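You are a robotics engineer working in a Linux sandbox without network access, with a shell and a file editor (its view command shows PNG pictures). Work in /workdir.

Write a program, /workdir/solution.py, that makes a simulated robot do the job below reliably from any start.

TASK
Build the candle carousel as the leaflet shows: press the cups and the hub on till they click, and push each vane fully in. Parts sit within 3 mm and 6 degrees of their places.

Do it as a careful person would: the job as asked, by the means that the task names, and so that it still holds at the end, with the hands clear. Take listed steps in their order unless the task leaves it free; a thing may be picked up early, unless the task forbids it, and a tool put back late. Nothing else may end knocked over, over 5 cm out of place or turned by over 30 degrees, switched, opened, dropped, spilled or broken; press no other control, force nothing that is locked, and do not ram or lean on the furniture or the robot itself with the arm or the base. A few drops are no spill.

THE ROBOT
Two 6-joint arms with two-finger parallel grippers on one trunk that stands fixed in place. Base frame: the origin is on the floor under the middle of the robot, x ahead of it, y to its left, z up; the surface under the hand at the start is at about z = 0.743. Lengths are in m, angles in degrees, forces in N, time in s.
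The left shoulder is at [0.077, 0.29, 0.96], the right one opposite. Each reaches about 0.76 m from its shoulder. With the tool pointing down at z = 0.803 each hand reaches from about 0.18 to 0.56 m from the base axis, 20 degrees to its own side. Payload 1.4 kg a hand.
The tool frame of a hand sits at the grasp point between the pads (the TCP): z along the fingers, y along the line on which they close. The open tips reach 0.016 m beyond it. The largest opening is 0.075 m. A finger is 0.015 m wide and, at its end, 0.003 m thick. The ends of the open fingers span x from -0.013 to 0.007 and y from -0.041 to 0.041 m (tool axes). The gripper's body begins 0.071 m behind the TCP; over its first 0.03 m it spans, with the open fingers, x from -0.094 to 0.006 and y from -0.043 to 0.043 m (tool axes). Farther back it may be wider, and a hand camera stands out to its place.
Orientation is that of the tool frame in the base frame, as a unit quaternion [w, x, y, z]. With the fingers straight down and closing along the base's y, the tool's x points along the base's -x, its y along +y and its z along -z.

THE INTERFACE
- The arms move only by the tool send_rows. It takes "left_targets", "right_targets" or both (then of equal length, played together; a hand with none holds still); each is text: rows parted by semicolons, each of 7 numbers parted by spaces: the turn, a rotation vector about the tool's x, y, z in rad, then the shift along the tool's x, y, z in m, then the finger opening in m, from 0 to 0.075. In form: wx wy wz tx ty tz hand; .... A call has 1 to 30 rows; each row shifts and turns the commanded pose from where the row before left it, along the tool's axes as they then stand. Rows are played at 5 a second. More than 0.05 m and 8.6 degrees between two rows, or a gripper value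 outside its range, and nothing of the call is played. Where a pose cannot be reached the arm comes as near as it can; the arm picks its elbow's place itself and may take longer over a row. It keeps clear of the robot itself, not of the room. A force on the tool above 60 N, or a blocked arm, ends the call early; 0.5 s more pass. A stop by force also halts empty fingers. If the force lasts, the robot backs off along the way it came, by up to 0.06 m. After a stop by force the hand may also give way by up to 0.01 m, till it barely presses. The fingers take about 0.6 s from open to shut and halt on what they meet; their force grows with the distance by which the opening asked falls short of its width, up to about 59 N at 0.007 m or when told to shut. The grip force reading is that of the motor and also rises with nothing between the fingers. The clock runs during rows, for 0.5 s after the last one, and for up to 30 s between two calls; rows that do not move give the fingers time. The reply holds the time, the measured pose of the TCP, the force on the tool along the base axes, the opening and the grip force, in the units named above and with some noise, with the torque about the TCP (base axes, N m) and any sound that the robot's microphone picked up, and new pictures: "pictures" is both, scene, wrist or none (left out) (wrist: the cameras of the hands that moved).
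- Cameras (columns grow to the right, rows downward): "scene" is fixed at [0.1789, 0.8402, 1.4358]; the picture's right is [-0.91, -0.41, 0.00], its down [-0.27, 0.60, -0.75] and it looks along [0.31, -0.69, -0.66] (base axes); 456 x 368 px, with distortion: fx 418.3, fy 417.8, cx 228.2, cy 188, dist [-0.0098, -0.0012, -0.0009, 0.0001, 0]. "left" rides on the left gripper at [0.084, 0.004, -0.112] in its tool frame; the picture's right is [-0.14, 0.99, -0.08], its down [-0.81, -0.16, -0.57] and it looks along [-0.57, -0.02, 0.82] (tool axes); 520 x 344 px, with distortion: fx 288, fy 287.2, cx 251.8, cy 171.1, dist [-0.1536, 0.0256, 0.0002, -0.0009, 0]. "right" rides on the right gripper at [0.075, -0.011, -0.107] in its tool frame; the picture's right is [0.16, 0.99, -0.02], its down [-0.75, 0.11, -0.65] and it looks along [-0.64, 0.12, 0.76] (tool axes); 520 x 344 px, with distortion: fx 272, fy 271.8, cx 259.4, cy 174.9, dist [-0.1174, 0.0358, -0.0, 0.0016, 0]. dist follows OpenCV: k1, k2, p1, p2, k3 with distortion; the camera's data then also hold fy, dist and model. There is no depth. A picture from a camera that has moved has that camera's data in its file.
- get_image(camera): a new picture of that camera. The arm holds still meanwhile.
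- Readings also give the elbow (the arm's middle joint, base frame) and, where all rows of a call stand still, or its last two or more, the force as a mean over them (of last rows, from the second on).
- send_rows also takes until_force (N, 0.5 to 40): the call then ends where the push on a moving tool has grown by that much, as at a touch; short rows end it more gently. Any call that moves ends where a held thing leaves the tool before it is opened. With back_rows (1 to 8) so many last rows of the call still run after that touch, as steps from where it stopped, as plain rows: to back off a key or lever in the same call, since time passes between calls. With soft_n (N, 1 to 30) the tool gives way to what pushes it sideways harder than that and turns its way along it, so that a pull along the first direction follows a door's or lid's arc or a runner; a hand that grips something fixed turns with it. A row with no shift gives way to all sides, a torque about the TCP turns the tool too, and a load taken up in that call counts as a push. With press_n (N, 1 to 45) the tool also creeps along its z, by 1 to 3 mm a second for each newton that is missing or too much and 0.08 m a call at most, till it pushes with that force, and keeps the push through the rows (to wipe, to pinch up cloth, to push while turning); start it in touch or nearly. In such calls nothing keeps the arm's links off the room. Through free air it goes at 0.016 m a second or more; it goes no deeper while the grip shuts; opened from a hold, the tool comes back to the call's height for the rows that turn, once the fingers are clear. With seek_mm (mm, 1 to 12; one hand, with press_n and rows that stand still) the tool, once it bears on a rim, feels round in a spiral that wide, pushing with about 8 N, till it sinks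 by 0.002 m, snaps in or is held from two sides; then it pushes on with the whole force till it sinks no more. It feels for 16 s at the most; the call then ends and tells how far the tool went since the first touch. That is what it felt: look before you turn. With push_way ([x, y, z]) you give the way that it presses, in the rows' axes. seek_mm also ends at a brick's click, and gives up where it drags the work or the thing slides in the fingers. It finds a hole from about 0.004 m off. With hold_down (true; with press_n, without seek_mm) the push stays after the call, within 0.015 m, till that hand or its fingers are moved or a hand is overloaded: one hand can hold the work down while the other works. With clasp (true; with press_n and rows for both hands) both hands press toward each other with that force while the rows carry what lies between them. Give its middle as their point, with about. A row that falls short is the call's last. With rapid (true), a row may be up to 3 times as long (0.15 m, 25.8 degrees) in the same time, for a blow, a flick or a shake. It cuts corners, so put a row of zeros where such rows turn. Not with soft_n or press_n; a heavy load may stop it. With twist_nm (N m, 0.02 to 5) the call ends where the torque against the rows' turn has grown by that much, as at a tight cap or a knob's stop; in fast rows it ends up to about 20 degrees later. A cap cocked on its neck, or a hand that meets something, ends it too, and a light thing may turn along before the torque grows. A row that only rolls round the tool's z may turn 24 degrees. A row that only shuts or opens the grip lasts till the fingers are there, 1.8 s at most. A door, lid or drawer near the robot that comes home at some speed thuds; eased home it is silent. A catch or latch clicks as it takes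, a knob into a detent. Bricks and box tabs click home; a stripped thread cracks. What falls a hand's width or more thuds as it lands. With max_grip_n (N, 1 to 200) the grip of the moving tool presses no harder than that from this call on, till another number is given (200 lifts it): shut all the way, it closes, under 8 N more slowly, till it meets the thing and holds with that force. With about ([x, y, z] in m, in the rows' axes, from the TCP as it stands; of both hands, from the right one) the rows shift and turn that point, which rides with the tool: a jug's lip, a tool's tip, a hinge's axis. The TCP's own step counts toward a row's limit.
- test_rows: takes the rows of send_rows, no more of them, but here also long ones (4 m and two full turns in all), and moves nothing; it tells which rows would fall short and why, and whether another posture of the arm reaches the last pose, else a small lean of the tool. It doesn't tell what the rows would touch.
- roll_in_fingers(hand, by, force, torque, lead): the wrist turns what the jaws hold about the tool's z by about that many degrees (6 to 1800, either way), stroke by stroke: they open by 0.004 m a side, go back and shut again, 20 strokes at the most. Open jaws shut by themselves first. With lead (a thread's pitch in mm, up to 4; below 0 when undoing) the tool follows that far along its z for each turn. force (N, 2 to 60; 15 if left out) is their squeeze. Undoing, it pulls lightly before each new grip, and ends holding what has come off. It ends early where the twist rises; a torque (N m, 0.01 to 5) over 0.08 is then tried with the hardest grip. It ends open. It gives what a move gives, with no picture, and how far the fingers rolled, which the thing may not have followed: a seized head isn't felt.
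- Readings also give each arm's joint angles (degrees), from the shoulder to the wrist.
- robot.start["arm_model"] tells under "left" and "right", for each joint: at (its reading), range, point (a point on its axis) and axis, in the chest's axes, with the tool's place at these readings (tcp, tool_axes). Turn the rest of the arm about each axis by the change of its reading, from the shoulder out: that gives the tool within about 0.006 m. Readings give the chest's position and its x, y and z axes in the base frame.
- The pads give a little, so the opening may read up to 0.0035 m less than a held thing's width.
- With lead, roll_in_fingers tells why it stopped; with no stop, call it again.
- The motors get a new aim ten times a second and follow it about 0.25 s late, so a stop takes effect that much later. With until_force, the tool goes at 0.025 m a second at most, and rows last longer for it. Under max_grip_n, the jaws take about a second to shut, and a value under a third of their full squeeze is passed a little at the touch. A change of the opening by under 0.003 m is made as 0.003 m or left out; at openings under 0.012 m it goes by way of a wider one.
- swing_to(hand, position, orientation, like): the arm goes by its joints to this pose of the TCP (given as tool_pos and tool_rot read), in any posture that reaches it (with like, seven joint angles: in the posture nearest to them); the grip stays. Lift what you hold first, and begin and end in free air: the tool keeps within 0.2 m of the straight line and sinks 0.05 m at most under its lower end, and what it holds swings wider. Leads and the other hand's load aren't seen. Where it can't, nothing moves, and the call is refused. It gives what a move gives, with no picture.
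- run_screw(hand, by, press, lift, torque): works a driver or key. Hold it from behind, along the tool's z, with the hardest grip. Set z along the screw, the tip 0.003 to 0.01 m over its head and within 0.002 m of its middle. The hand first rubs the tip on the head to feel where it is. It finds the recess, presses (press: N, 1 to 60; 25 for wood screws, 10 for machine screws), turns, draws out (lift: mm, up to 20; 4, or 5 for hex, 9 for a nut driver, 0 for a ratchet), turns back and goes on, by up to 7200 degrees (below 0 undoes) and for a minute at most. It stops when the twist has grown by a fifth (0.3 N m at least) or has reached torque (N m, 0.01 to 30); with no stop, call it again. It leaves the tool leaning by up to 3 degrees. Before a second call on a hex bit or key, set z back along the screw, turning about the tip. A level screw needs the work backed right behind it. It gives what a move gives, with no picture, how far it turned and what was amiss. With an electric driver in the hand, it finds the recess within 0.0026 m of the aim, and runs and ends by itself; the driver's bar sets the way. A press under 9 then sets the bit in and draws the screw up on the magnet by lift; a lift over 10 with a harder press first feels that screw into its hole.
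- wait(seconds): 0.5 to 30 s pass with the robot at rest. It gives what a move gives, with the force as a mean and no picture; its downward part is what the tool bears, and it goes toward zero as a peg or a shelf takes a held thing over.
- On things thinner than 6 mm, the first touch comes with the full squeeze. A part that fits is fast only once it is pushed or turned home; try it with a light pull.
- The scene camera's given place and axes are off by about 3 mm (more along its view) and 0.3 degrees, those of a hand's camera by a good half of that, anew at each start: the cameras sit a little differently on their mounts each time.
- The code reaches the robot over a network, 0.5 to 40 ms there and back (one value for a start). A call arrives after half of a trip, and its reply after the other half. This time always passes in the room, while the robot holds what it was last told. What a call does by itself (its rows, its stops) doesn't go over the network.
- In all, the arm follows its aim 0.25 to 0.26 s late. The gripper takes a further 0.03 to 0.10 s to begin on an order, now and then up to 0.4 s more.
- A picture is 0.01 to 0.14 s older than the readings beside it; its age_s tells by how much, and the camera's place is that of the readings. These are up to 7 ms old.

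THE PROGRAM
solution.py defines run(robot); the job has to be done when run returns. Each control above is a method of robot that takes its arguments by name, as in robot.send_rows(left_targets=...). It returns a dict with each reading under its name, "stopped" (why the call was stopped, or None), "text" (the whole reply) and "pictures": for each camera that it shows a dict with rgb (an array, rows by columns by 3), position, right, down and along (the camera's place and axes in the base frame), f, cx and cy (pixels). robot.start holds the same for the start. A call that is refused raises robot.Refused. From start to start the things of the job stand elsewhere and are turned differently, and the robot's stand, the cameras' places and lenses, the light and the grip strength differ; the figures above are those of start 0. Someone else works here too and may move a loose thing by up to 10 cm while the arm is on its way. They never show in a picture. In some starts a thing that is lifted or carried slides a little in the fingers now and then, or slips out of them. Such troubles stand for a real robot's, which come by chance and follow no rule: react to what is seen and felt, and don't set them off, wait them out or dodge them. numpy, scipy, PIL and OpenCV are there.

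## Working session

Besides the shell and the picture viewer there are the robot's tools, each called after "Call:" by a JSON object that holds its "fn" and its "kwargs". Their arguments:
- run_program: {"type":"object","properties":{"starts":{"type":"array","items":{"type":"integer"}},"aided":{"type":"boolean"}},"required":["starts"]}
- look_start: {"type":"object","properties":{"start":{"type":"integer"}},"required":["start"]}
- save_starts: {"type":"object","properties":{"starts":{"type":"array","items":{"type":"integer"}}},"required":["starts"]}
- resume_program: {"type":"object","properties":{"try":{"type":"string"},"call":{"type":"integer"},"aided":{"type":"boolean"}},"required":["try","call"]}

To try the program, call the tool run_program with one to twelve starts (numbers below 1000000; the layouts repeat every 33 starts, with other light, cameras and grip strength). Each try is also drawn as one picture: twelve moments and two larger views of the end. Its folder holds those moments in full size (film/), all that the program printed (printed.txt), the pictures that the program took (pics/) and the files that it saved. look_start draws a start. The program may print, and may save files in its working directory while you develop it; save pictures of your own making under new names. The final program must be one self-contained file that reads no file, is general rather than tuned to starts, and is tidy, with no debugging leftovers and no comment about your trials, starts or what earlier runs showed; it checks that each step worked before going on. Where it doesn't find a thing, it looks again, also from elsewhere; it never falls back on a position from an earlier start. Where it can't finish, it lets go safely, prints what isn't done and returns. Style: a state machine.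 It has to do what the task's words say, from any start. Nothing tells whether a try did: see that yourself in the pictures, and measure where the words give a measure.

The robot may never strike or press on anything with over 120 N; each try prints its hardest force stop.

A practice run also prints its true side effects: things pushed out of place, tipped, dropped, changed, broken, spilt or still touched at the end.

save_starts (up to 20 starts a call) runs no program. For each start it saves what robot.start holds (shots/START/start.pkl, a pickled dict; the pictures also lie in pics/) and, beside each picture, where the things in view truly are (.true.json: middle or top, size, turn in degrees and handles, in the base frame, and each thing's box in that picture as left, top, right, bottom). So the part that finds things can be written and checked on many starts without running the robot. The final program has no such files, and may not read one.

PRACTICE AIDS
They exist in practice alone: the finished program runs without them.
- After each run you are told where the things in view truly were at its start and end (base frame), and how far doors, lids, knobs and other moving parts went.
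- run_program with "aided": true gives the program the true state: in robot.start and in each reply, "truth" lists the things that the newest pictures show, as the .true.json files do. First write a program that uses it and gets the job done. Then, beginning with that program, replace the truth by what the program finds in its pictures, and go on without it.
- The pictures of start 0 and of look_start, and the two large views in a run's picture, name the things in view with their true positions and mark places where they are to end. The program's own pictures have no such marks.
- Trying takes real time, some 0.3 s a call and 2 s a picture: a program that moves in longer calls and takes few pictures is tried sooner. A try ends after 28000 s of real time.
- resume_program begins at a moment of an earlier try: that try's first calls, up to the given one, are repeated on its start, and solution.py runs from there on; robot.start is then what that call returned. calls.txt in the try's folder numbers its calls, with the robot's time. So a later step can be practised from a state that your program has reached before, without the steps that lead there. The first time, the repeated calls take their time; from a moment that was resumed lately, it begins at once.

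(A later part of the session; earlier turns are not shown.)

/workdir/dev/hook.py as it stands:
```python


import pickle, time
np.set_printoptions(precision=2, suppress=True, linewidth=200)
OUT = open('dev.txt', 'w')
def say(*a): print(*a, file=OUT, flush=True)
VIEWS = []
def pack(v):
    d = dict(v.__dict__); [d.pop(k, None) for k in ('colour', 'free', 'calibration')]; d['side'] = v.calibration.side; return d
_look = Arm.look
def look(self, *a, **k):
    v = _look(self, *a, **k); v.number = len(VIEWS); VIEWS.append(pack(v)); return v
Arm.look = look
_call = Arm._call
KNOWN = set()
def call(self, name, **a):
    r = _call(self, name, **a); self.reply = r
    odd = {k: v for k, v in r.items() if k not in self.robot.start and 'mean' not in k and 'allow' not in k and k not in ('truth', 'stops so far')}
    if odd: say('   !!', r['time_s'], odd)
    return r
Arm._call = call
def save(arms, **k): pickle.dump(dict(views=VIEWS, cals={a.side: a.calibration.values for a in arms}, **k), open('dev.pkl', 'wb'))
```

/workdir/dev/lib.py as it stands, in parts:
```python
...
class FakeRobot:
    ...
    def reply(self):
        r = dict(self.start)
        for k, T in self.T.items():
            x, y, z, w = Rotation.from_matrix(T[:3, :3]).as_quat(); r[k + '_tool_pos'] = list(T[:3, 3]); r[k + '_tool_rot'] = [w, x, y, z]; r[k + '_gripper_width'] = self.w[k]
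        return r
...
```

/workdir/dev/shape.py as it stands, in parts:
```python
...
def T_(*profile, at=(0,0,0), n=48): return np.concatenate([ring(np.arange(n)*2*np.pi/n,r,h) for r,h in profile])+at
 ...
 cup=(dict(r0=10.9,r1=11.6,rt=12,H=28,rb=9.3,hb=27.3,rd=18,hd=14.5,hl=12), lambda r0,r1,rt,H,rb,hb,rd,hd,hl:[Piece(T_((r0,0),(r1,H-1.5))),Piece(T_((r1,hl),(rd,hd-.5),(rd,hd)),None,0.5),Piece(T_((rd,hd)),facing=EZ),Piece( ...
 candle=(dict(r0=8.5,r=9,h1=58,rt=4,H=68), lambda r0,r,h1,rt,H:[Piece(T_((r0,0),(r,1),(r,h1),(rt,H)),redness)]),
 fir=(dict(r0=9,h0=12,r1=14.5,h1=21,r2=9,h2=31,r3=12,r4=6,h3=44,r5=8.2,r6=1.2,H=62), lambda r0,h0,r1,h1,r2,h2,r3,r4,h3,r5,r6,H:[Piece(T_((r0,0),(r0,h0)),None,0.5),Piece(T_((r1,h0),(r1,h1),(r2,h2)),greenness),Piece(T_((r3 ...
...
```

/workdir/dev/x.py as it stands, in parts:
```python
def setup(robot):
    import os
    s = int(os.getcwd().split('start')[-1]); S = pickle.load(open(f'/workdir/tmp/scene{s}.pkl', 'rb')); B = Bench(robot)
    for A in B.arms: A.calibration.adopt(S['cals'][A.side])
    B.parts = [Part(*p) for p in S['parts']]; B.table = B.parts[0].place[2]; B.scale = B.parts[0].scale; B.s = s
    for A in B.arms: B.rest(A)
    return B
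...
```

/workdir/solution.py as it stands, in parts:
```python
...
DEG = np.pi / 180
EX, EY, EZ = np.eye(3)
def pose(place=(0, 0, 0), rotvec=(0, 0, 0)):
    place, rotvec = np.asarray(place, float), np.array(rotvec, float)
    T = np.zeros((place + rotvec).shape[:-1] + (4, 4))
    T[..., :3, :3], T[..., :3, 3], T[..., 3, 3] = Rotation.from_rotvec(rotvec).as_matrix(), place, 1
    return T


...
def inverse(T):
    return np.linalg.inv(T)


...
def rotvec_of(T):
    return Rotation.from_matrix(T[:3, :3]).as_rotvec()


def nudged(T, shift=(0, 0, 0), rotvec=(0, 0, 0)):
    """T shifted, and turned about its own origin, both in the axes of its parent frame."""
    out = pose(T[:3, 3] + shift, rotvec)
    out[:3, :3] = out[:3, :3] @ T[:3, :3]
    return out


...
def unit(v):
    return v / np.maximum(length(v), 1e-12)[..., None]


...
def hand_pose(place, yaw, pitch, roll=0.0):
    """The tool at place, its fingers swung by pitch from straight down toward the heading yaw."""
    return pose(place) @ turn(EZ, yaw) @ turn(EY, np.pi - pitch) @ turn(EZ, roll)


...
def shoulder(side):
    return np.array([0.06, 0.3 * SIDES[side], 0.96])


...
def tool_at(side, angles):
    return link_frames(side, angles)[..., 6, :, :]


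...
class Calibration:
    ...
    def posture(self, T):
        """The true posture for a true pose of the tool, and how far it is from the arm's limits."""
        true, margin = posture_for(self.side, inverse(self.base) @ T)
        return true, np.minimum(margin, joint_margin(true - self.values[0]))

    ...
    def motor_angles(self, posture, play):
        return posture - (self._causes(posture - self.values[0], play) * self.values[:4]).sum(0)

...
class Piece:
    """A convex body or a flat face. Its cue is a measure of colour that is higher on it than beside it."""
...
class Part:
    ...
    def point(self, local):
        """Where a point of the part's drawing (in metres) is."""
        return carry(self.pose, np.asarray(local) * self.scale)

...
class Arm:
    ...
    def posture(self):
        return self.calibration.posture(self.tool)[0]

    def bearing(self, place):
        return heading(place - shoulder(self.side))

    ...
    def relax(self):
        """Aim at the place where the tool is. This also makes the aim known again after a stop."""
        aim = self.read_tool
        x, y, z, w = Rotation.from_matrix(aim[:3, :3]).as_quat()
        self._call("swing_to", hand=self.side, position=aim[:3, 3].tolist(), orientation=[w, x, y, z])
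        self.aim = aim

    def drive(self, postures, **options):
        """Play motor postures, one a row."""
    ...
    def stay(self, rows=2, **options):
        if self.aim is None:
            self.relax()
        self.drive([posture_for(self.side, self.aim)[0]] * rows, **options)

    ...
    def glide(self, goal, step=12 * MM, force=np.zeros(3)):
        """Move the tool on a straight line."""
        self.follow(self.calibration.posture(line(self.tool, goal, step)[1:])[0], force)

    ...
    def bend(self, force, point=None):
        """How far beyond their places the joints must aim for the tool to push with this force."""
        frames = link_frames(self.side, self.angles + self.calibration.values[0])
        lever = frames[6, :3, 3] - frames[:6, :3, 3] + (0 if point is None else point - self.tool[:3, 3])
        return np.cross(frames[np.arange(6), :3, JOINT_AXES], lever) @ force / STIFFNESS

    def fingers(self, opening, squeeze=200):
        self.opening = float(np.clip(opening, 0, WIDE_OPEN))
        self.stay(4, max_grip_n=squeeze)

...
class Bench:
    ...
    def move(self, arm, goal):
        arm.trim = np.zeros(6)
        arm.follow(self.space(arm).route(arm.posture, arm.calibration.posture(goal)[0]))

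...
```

View /workdir/tmp/a.png

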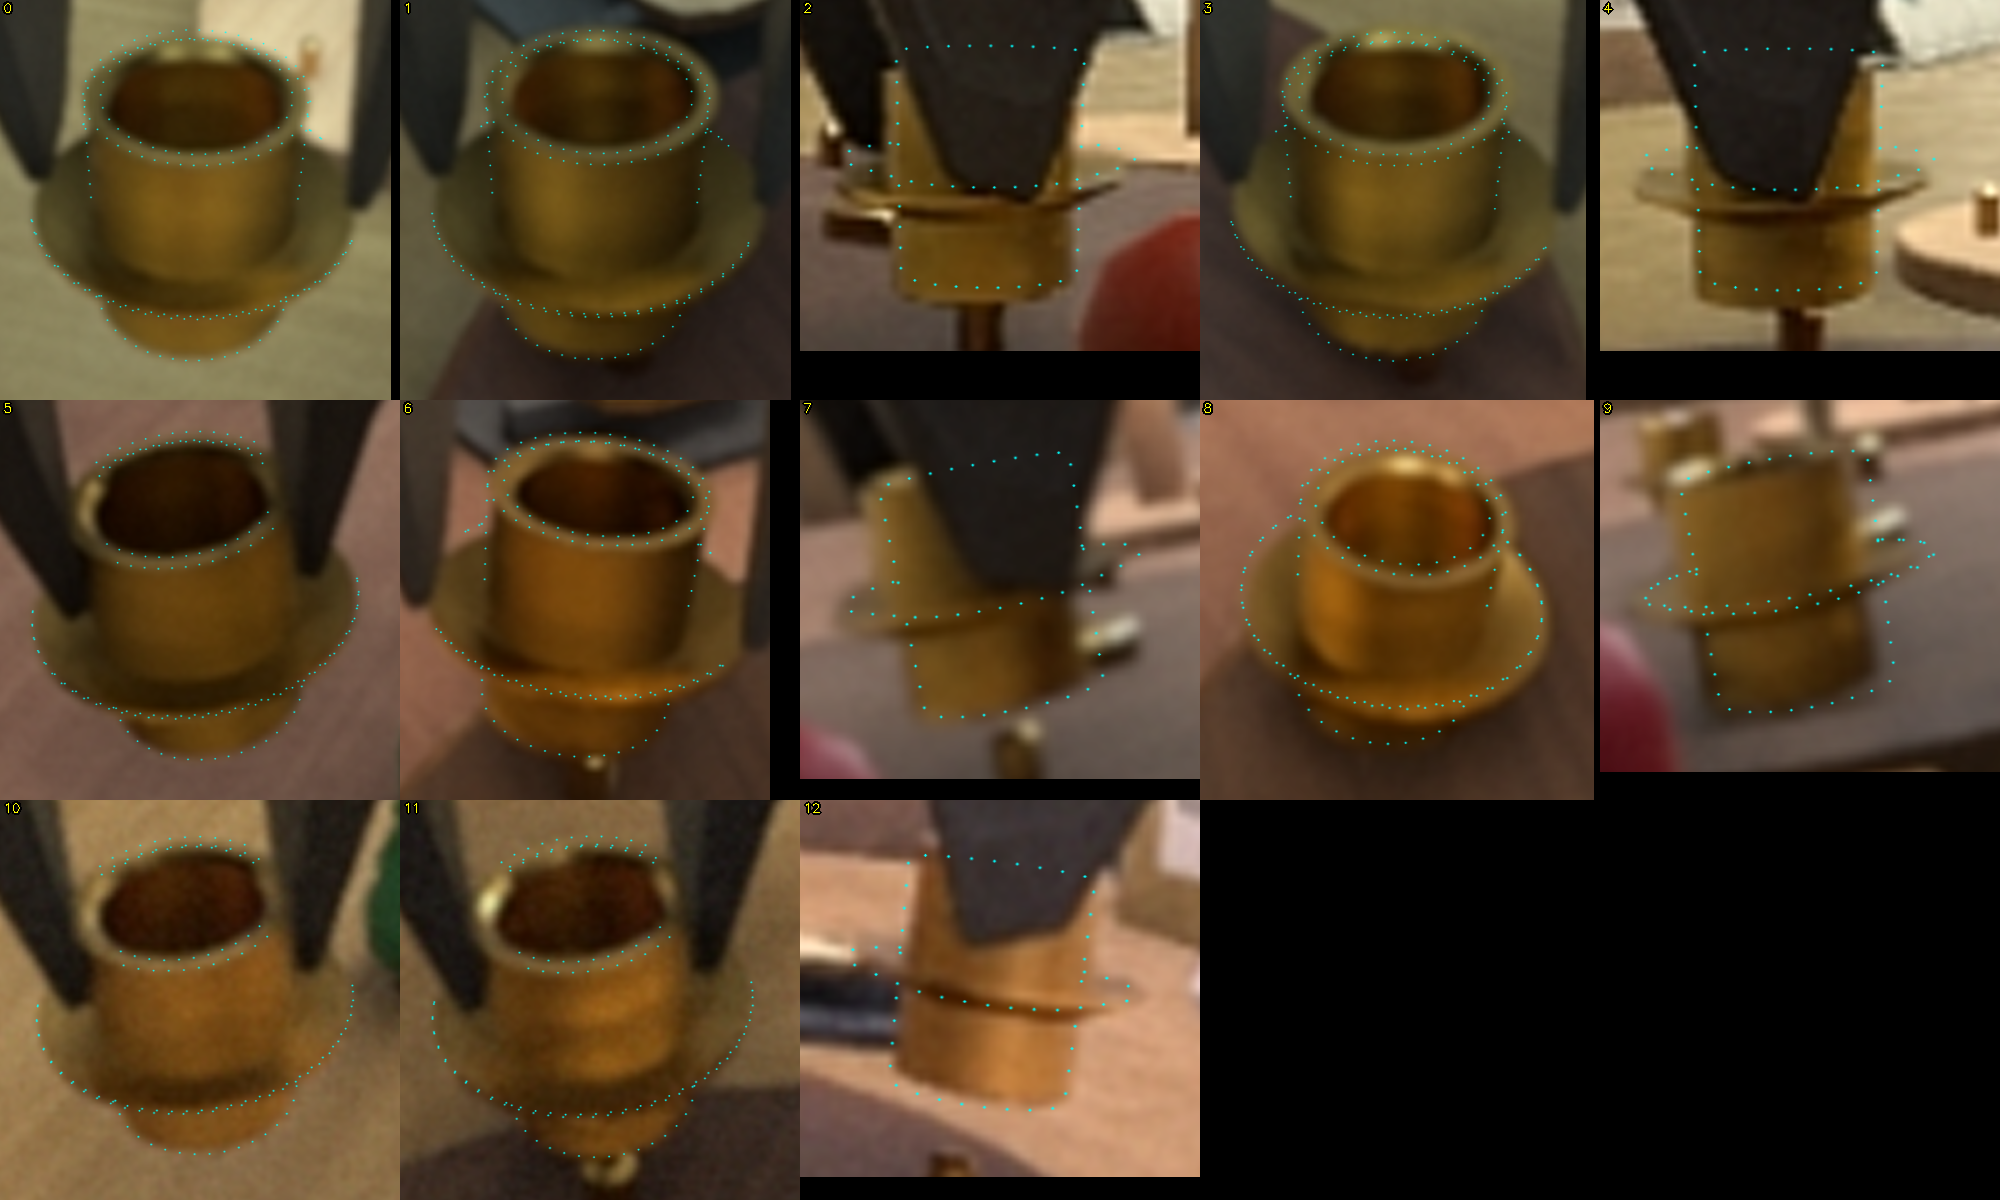

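```bash
cd /workdir && grep -h '!!' runs/032_start9/dev.txt | cut -c1-220; grep -B3 -m1 '!!' runs/032_start9/dev.txt | cut -c1-150
cd dev && python - <<'E'
s=open('shape.py').read()
a=s.index(" cup=("); b=s.index(" candle=(")
s=s[:a]+" cup=(dict(r0=11,r1=11.8,H=28,rb=9.4,hb=26.9,rd=18,hd=13.2), lambda r0,r1,H,rb,hb,rd,hd:[Piece(T_((r0,0),(r0,12))),Piece(T_((r1,12),(r1,H))),Piece(T_((r0,11.2),(rd,hd-.4),(rd,hd)),None,0.0),Piece(T_((rd,hd)),facing=EZ),Piece(T_((r1,H)),None,.5,facing=EZ),Piece(T_((rb,H),at=(0,0,0)),darkness,.3,facing=EZ)]),\n"+s[b:]
open('shape.py','w').write(s)
E
python shape.py cup 3; cat > e19.py <<'E'
def run(robot):
    B = setup(robot); foot = B.parts[0]; A = B.arms[1]; A.fingers(0)
    def test(*Ts):
        rows = []; P = A.aim
        for T in Ts: D = inverse(P) @ T; rows.append(' '.join('%.4f' % x for x in np.r_[rotvec_of(D), D[:3, 3], 0])); P = T
        return robot.test_rows(right_targets='; '.join(rows))
    for y in (0, -0.15, -0.3, -0.45):
        for z in (0.85, 0.76, 0.68, 0.6, 0.52):
            p0, p1 = np.array((0.33, y, z)), np.array((0.08, y, z))
            r = test(hand_pose(p0, 0, 0), hand_pose(p1, 0, 0)); say(y, z, r['text'].replace('\n', ' / ')[:260])
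    P = foot.point((0, 0, 0.018)) + unit((foot.place - shoulder('right')) * (1, 1, 0)) * 0.06
    G = hand_pose(P, A.bearing(P), 30 * DEG) @ pose((-0.005, 0, -0.016))
    for fs in ((38, 44, 38), (38, 44, 44, 38), (38, 44, 44, 44, 38), (38, 45, 52, 45, 38), (38, 45, 52, 59, 66)):
        B.move(A, nudged(G, EZ * 0.03)); A.glide(G, 0.004)
        try:
            a = A.calibration.motor_angles(A.calibration.posture(G)[0], A.play); A.drive([a + A.bend(-EZ * f, P) for f in (5, 10, 15, 20, 25, 30, 30)])
            A.drive([a + A.bend(-EZ * f, P) for f in fs + (30,)]); say(fs, 'ok', A.force)
        except Setback as e: say(fs, e, A.force, A.reply['text'][:0])
        A.relax(); A.glide(nudged(G, EZ * 0.04))
    A.glide(G, 0.004); a = A.calibration.motor_angles(A.calibration.posture(G)[0], A.play); A.drive([a + A.bend(-EZ * f, P) for f in (5, 10, 15, 20, 25, 30, 30)])
    way = A.aim[:3, :3].T @ unit(tool_at('right', a + A.bend(-EZ * 45, P))[:3, 3] - A.aim[:3, 3])
    try: A.stay(20, press_n=45, push_way=way.tolist()); say('press', A.force, A.reply['text'][:300])
    except Setback as e: say(e, A.force)
    A.relax(); A.glide(nudged(G, EZ * 0.04))
E
cd ..; cat src/*.py dev/hook.py dev/x.py dev/e19.py > solution.py
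```

```text
   !! 141.2 {'right hand out of reach, approached as far as the arm can': "row 4 (row 4: the arm would meet the robot's body; short by 0.011 m and 0.0 degrees)"}
   !! 158.9 {'right hand out of reach, approached as far as the arm can': "row 5 (row 5: the arm would meet the robot's body; short by 0.009 m and 0.0 degrees)"}
   !! 176.6 {'right hand out of reach, approached as far as the arm can': "row 5 (row 5: the arm would meet the robot's body; short by 0.007 m and 0.0 degrees)"}
METHOD ('wiggle',)
mount cup right 11.4 20.0 0.0 0.0 offset (0, 0, 0)
pick cup 16 [0.65] [ 286.86 -173.51  743.58]
   !! 141.2 {'right hand out of reach, approached as far as the arm can': "row 4 (row 4: the arm would meet the robot's body; short by 0.011 m and 0.0
cup r0=11.0 r1=11.6 H=28.4 rb=10.5 hb=26.9 rd=18.2 hd=14.0 [0.69 0.68 0.8  0.84 0.7  0.65]
```

Call:
{"fn": "run_program", "kwargs": {"starts": [9], "aided": true}}

```text
start 9: the program ran to its end; ended at 69 s after 60 calls; force stops 0; side effects: none; picture: runs/033_start9/film.png
truly, at the start (base frame, m): carousel foot middle [0.432, -0.005, 0.779], turned -84.0 degrees; carousel spindle middle [0.53, -0.249, 0.842], turned 175.0 degrees; little fir middle [0.287, -0.253, 0.774], turned 8.0 degrees; little fir middle [0.362, 0.246, 0.774], turned 151.0 degrees; little fir middle [0.218, -0.363, 0.774], turned -58.0 degrees; red candle middle [0.257, 0.315, 0.777], turned 89.0 degrees; red candle middle [0.246, -0.06, 0.777], turned 171.0 degrees; red candle middle [0.49, -0.365, 0.777], turned 16.0 degrees; red candle middle [0.41, -0.45, 0.777], turned -53.0 degrees; fan vane middle [0.446, 0.296, 0.761], turned -90.0 degrees; fan vane middle [0.509, 0.295, 0.761], turned -90.0 degrees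; fan vane middle [0.572, 0.295, 0.761], turned -90.0 degrees; fan vane middle [0.445, 0.174, 0.761], turned -90.0 degrees; fan vane middle [0.508, 0.174, 0.761], turned -90.0 degrees; fan vane middle [0.571, 0.173, 0.761], turned -90.0 degrees; candle cup middle [0.408, -0.261, 0.758], turned -119.0 degrees
truly, at the end (base frame, m): carousel foot middle [0.432, -0.005, 0.779], turned -84.0 degrees; carousel spindle middle [0.53, -0.249, 0.842], turned 175.0 degrees; little fir middle [0.287, -0.253, 0.774], turned 8.0 degrees; little fir middle [0.362, 0.246, 0.774], turned 151.0 degrees; little fir middle [0.218, -0.363, 0.774], turned -58.0 degrees; red candle middle [0.257, 0.315, 0.777], turned 89.0 degrees; red candle middle [0.246, -0.06, 0.777], turned 171.0 degrees; red candle middle [0.49, -0.365, 0.777], turned 16.0 degrees; red candle middle [0.41, -0.45, 0.777], turned -53.0 degrees; fan vane middle [0.446, 0.296, 0.761], turned -90.0 degrees; fan vane middle [0.509, 0.295, 0.761], turned -90.0 degrees; fan vane middle [0.572, 0.295, 0.761], turned -90.0 degrees; fan vane middle [0.445, 0.174, 0.761], turned -90.0 degrees; fan vane middle [0.508, 0.174, 0.761], turned -90.0 degrees; fan vane middle [0.571, 0.173, 0.761], turned -90.0 degrees; candle cup middle [0.408, -0.261, 0.758], turned -119.0 degrees
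```

```bash
cd /workdir && cat runs/033*/dev.txt | cut -c1-260
```

```text
0 0.85 right hand would fall short: row 2 (row 2: the arm would meet the robot's body; short by 0.091 m and 0.0 degrees; no clear posture reaches the last pose from here)
0 0.76 right hand would fall short: row 2 (row 2: the arm would meet the robot's body; short by 0.09 m and 0.0 degrees; no clear posture reaches the last pose from here)
0 0.68 right hand would fall short: row 2 (row 2: the arm would meet the robot's body; short by 0.186 m and 0.0 degrees; no clear posture reaches the last pose from here)
0 0.6 right hand would fall short: row 2 (row 2: the arm would meet the robot's body; short by 0.113 m and 0.0 degrees; no clear posture reaches the last pose from here)
0 0.52 right hand would fall short: row 2 (row 2: the arm would meet the robot's body; short by 0.114 m and 0.0 degrees; no clear posture reaches the last pose from here)
-0.15 0.85 right hand would fall short: row 2 (row 2: the arm would meet the robot's body; short by 0.091 m and 0.0 degrees; no clear posture reaches the last pose from here)
-0.15 0.76 right hand would fall short: row 2 (row 2: the arm would meet the robot's body; short by 0.092 m and 0.0 degrees; no clear posture reaches the last pose from here)
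-0.15 0.68 right hand would fall short: row 2 (row 2: the arm would meet the robot's body; short by 0.186 m and 0.0 degrees; no clear posture reaches the last pose from here)
-0.15 0.6 right hand would fall short: row 2 (row 2: the arm would meet the robot's body; short by 0.087 m and 0.0 degrees; no clear posture reaches the last pose from here; it does with the tool turned by [0.0, 30.0, 0.0] degrees about the base axes)
-0.15 0.52 right hand would fall short: row 2 (row 2: the arm would meet the robot's body; short by 0.076 m and 0.0 degrees; no clear posture reaches the last pose from here; it does with the tool turned by [-21.0, 21.0, 0.0] degrees about the base axes)
-0.3 0.85 right hand would fall short: row 2 (row 2: the arm would meet the robot's body; short by 0.148 m and 0.0 degrees; no clear posture reaches the last pose from here)
-0.3 0.76 right hand would fall short: row 2 (row 2: the arm would meet the robot's body; short by 0.126 m and 0.0 degrees; no clear posture reaches the last pose from here)
-0.3 0.68 right hand would fall short: row 2 (row 2: the arm would meet the robot's body; short by 0.186 m and 0.0 degrees; no clear posture reaches the last pose from here)
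-0.3 0.6 right hand would fall short: row 2 (row 2: the arm would meet the robot's body; short by 0.083 m and 0.0 degrees; no clear posture reaches the last pose from here; it does with the tool turned by [-21.0, 21.0, 0.0] degrees about the base axes)
-0.3 0.52 right hand would fall short: row 2 (row 2: the arm would meet the robot's body; short by 0.071 m and 0.0 degrees; no clear posture reaches the last pose from here; it does with the tool turned by [0.0, 15.0, 0.0] degrees about the base axes)
-0.45 0.85 every row is in reach
-0.45 0.76 right hand would fall short: row 2 (row 2: the arm would meet the robot's body; short by 0.091 m and 0.0 degrees; no clear posture reaches the last pose from here; it does with the tool turned by [21.0, 21.0, 0.0] degrees about the base axes)
-0.45 0.68 right hand would fall short: row 2 (row 2: the arm would meet the robot's body; short by 0.061 m and 0.0 degrees; no clear posture reaches the last pose from here; it does with the tool turned by [11.0, 11.0, 0.0] degrees about the base axes)
-0.45 0.6 right hand would fall short: row 2 (row 2: the arm would meet the robot's body; short by 0.077 m and 0.0 degrees; no clear posture reaches the last pose from here; it does with the tool turned by [11.0, 11.0, 0.0] degrees about the base axes)
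-0.45 0.52 right hand would fall short: row 2 (row 2: the arm would meet the robot's body; short by 0.067 m and 0.0 degrees; no clear posture reaches the last pose from here; it does with the tool turned by [0.0, 15.0, 0.0] degrees about the base axes)
(38, 44, 38) ok [ 0.2  0.4 26.9]
(38, 44, 44, 38) ok [-1.2 -0.3 25.4]
(38, 44, 44, 44, 38) ok [-0.6 -0.3 27.4]
(38, 45, 52, 45, 38) ok [-1.9 -1.4 26.1]
   !! 55.4 {'stopped in row 7 (right hand)': 'the arm was blocked (hand on something outside); the commanded pose is now the measured one'}
(38, 45, 52, 59, 66) stopped in row 7 (right hand): the arm was blocked (hand on something outside); the commanded pose is now the measured one [-5.1 -3.7  2.6] 
   !! 67.0 {'stopped in row 20 (right hand)': 'the arm was blocked (hand on something outside); the commanded pose is now the measured one'}
stopped in row 20 (right hand): the arm was blocked (hand on something outside); the commanded pose is now the measured one [ 2.45  2.71 29.86]
```

View /workdir/tmp/cup.png

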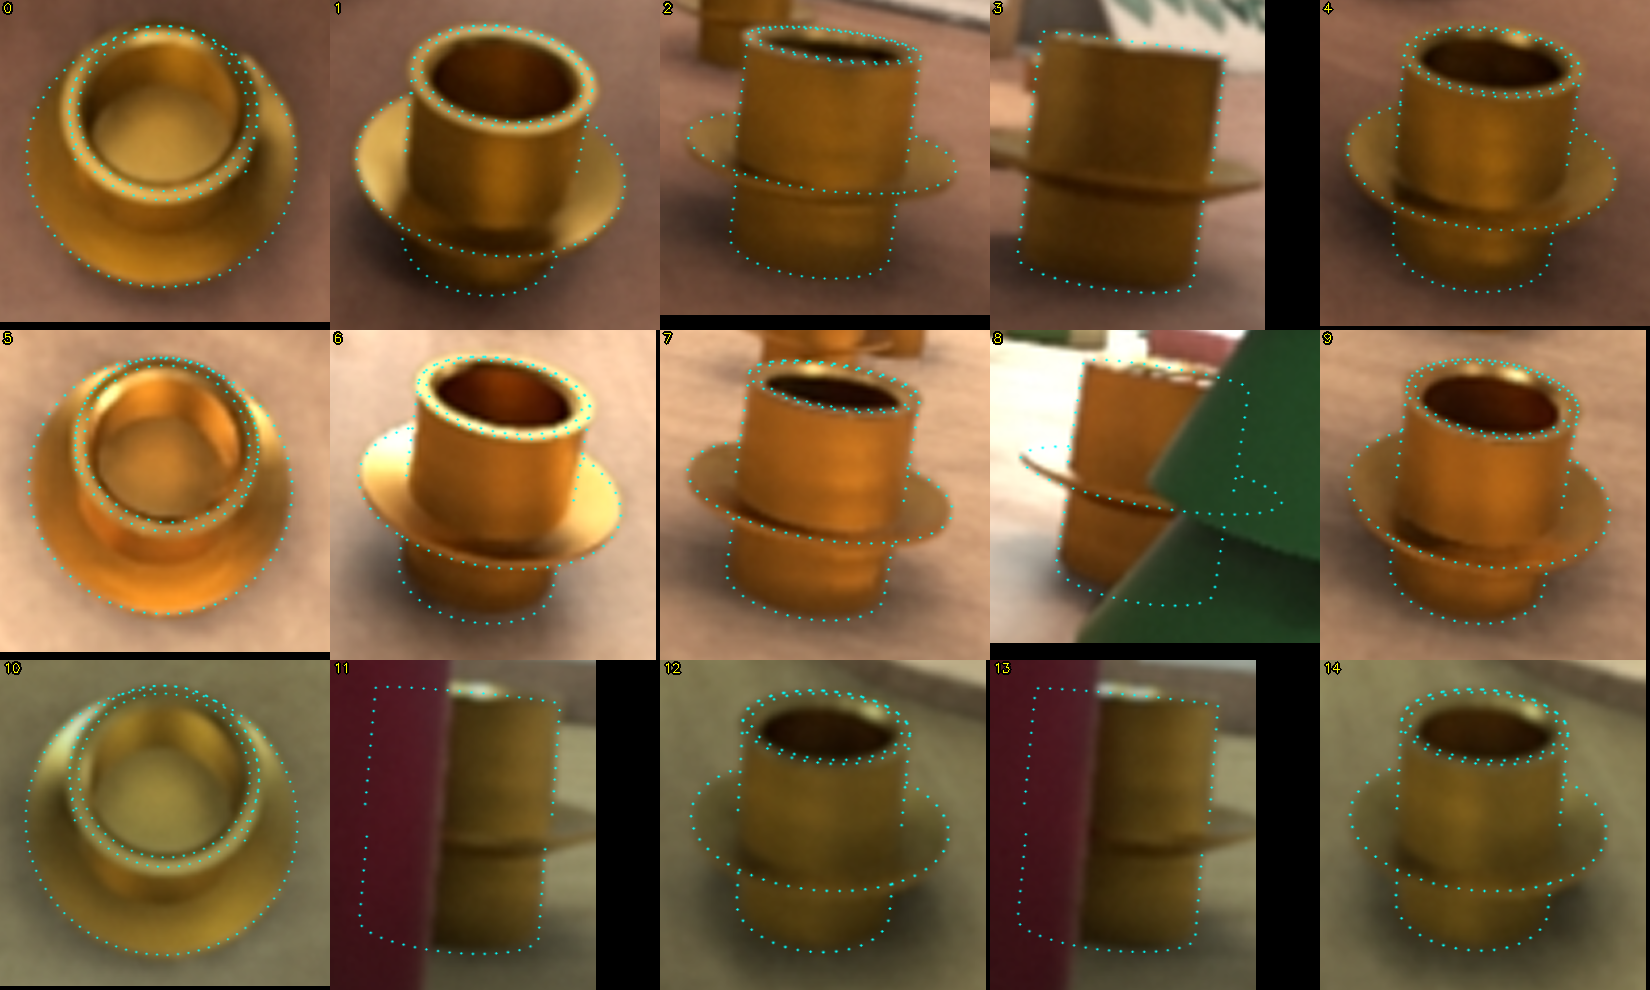

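```bash
cd /workdir && ls . src dev tmp | head -150 && wc -l src/*.py dev/*.py
```

```text
.:
dev
pics
runs
shots
solution.py
src
start0
tmp

dev:
arm0.py
ba0.py
ba1.py
base.py
c1.py
c2.py
c3.py
c4.py
cal_save.py
calu.py
d1.py
d2.py
d3.py
design.py
e1.py
e10.py
e11.py
e12.py
e13.py
e14.py
e15.py
e16.py
e17.py
e18.py
e19.py
e2.py
e3.py
e4.py
e5.py
e6.py
e7.py
e8.py
e9.py
hook.py
k1.py
k2.py
kin0.py
lay.py
lib.py
m1.py
m2.py
m3.py
m4.py
m5.py
m6.py
m7.py
m8.py
mont.py
mr.py
p1.py
q.py
reach.py
shape.py
sv.py
t1.py
t2.py
t3.py
t4.py
vw.py
x.py

src:
a_kin.py
b_view.py
c_parts.py
d_arm.py
e_plan.py
f_find.py
g_bench.py

tmp:
R.pkl
a.png
b.png
cal.pkl
cal2.pkl
candle.png
cup.png
fir.png
foot.png
hub.png
scene0.pkl
scene1.pkl
scene2.pkl
scene3.pkl
scene5.pkl
scene6.pkl
scene8.pkl
scene9.pkl
spindle.png
study.pkl
tr_007_start0.pkl
tr_007_start4.pkl
tr_007_start7.pkl
   222 src/a_kin.py
   167 src/b_view.py
   236 src/c_parts.py
   162 src/d_arm.py
    86 src/e_plan.py
   125 src/f_find.py
    51 src/g_bench.py
    34 dev/arm0.py
    37 dev/ba0.py
    74 dev/ba1.py
    76 dev/base.py
    18 dev/c1.py
    15 dev/c2.py
    19 dev/c3.py
    14 dev/c4.py
     7 dev/cal_save.py
    11 dev/calu.py
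    19 dev/d1.py
    15 dev/d2.py
    10 dev/d3.py
    37 dev/design.py
    17 dev/e1.py
    11 dev/e10.py
    10 dev/e11.py
    16 dev/e12.py
    16 dev/e13.py
     8 dev/e14.py
    25 dev/e15.py
    28 dev/e16.py
    16 dev/e17.py
    14 dev/e18.py
    24 dev/e19.py
    37 dev/e2.py
    16 dev/e3.py
    51 dev/e4.py
    18 dev/e5.py
    59 dev/e6.py
    21 dev/e7.py
    53 dev/e8.py
    13 dev/e9.py
    22 dev/hook.py
    19 dev/k1.py
    11 dev/k2.py
    15 dev/kin0.py
    23 dev/lay.py
    70 dev/lib.py
     9 dev/m1.py
    12 dev/m2.py
    13 dev/m3.py
    21 dev/m4.py
    10 dev/m5.py
    13 dev/m6.py
     6 dev/m7.py
    14 dev/m8.py
    14 dev/mont.py
     5 dev/mr.py
    12 dev/p1.py
     9 dev/q.py
    10 dev/reach.py
    40 dev/shape.py
    10 dev/sv.py
    15 dev/t1.py
    10 dev/t2.py
    28 dev/t3.py
    11 dev/t4.py
    54 dev/vw.py
   119 dev/x.py
  2483 total
```

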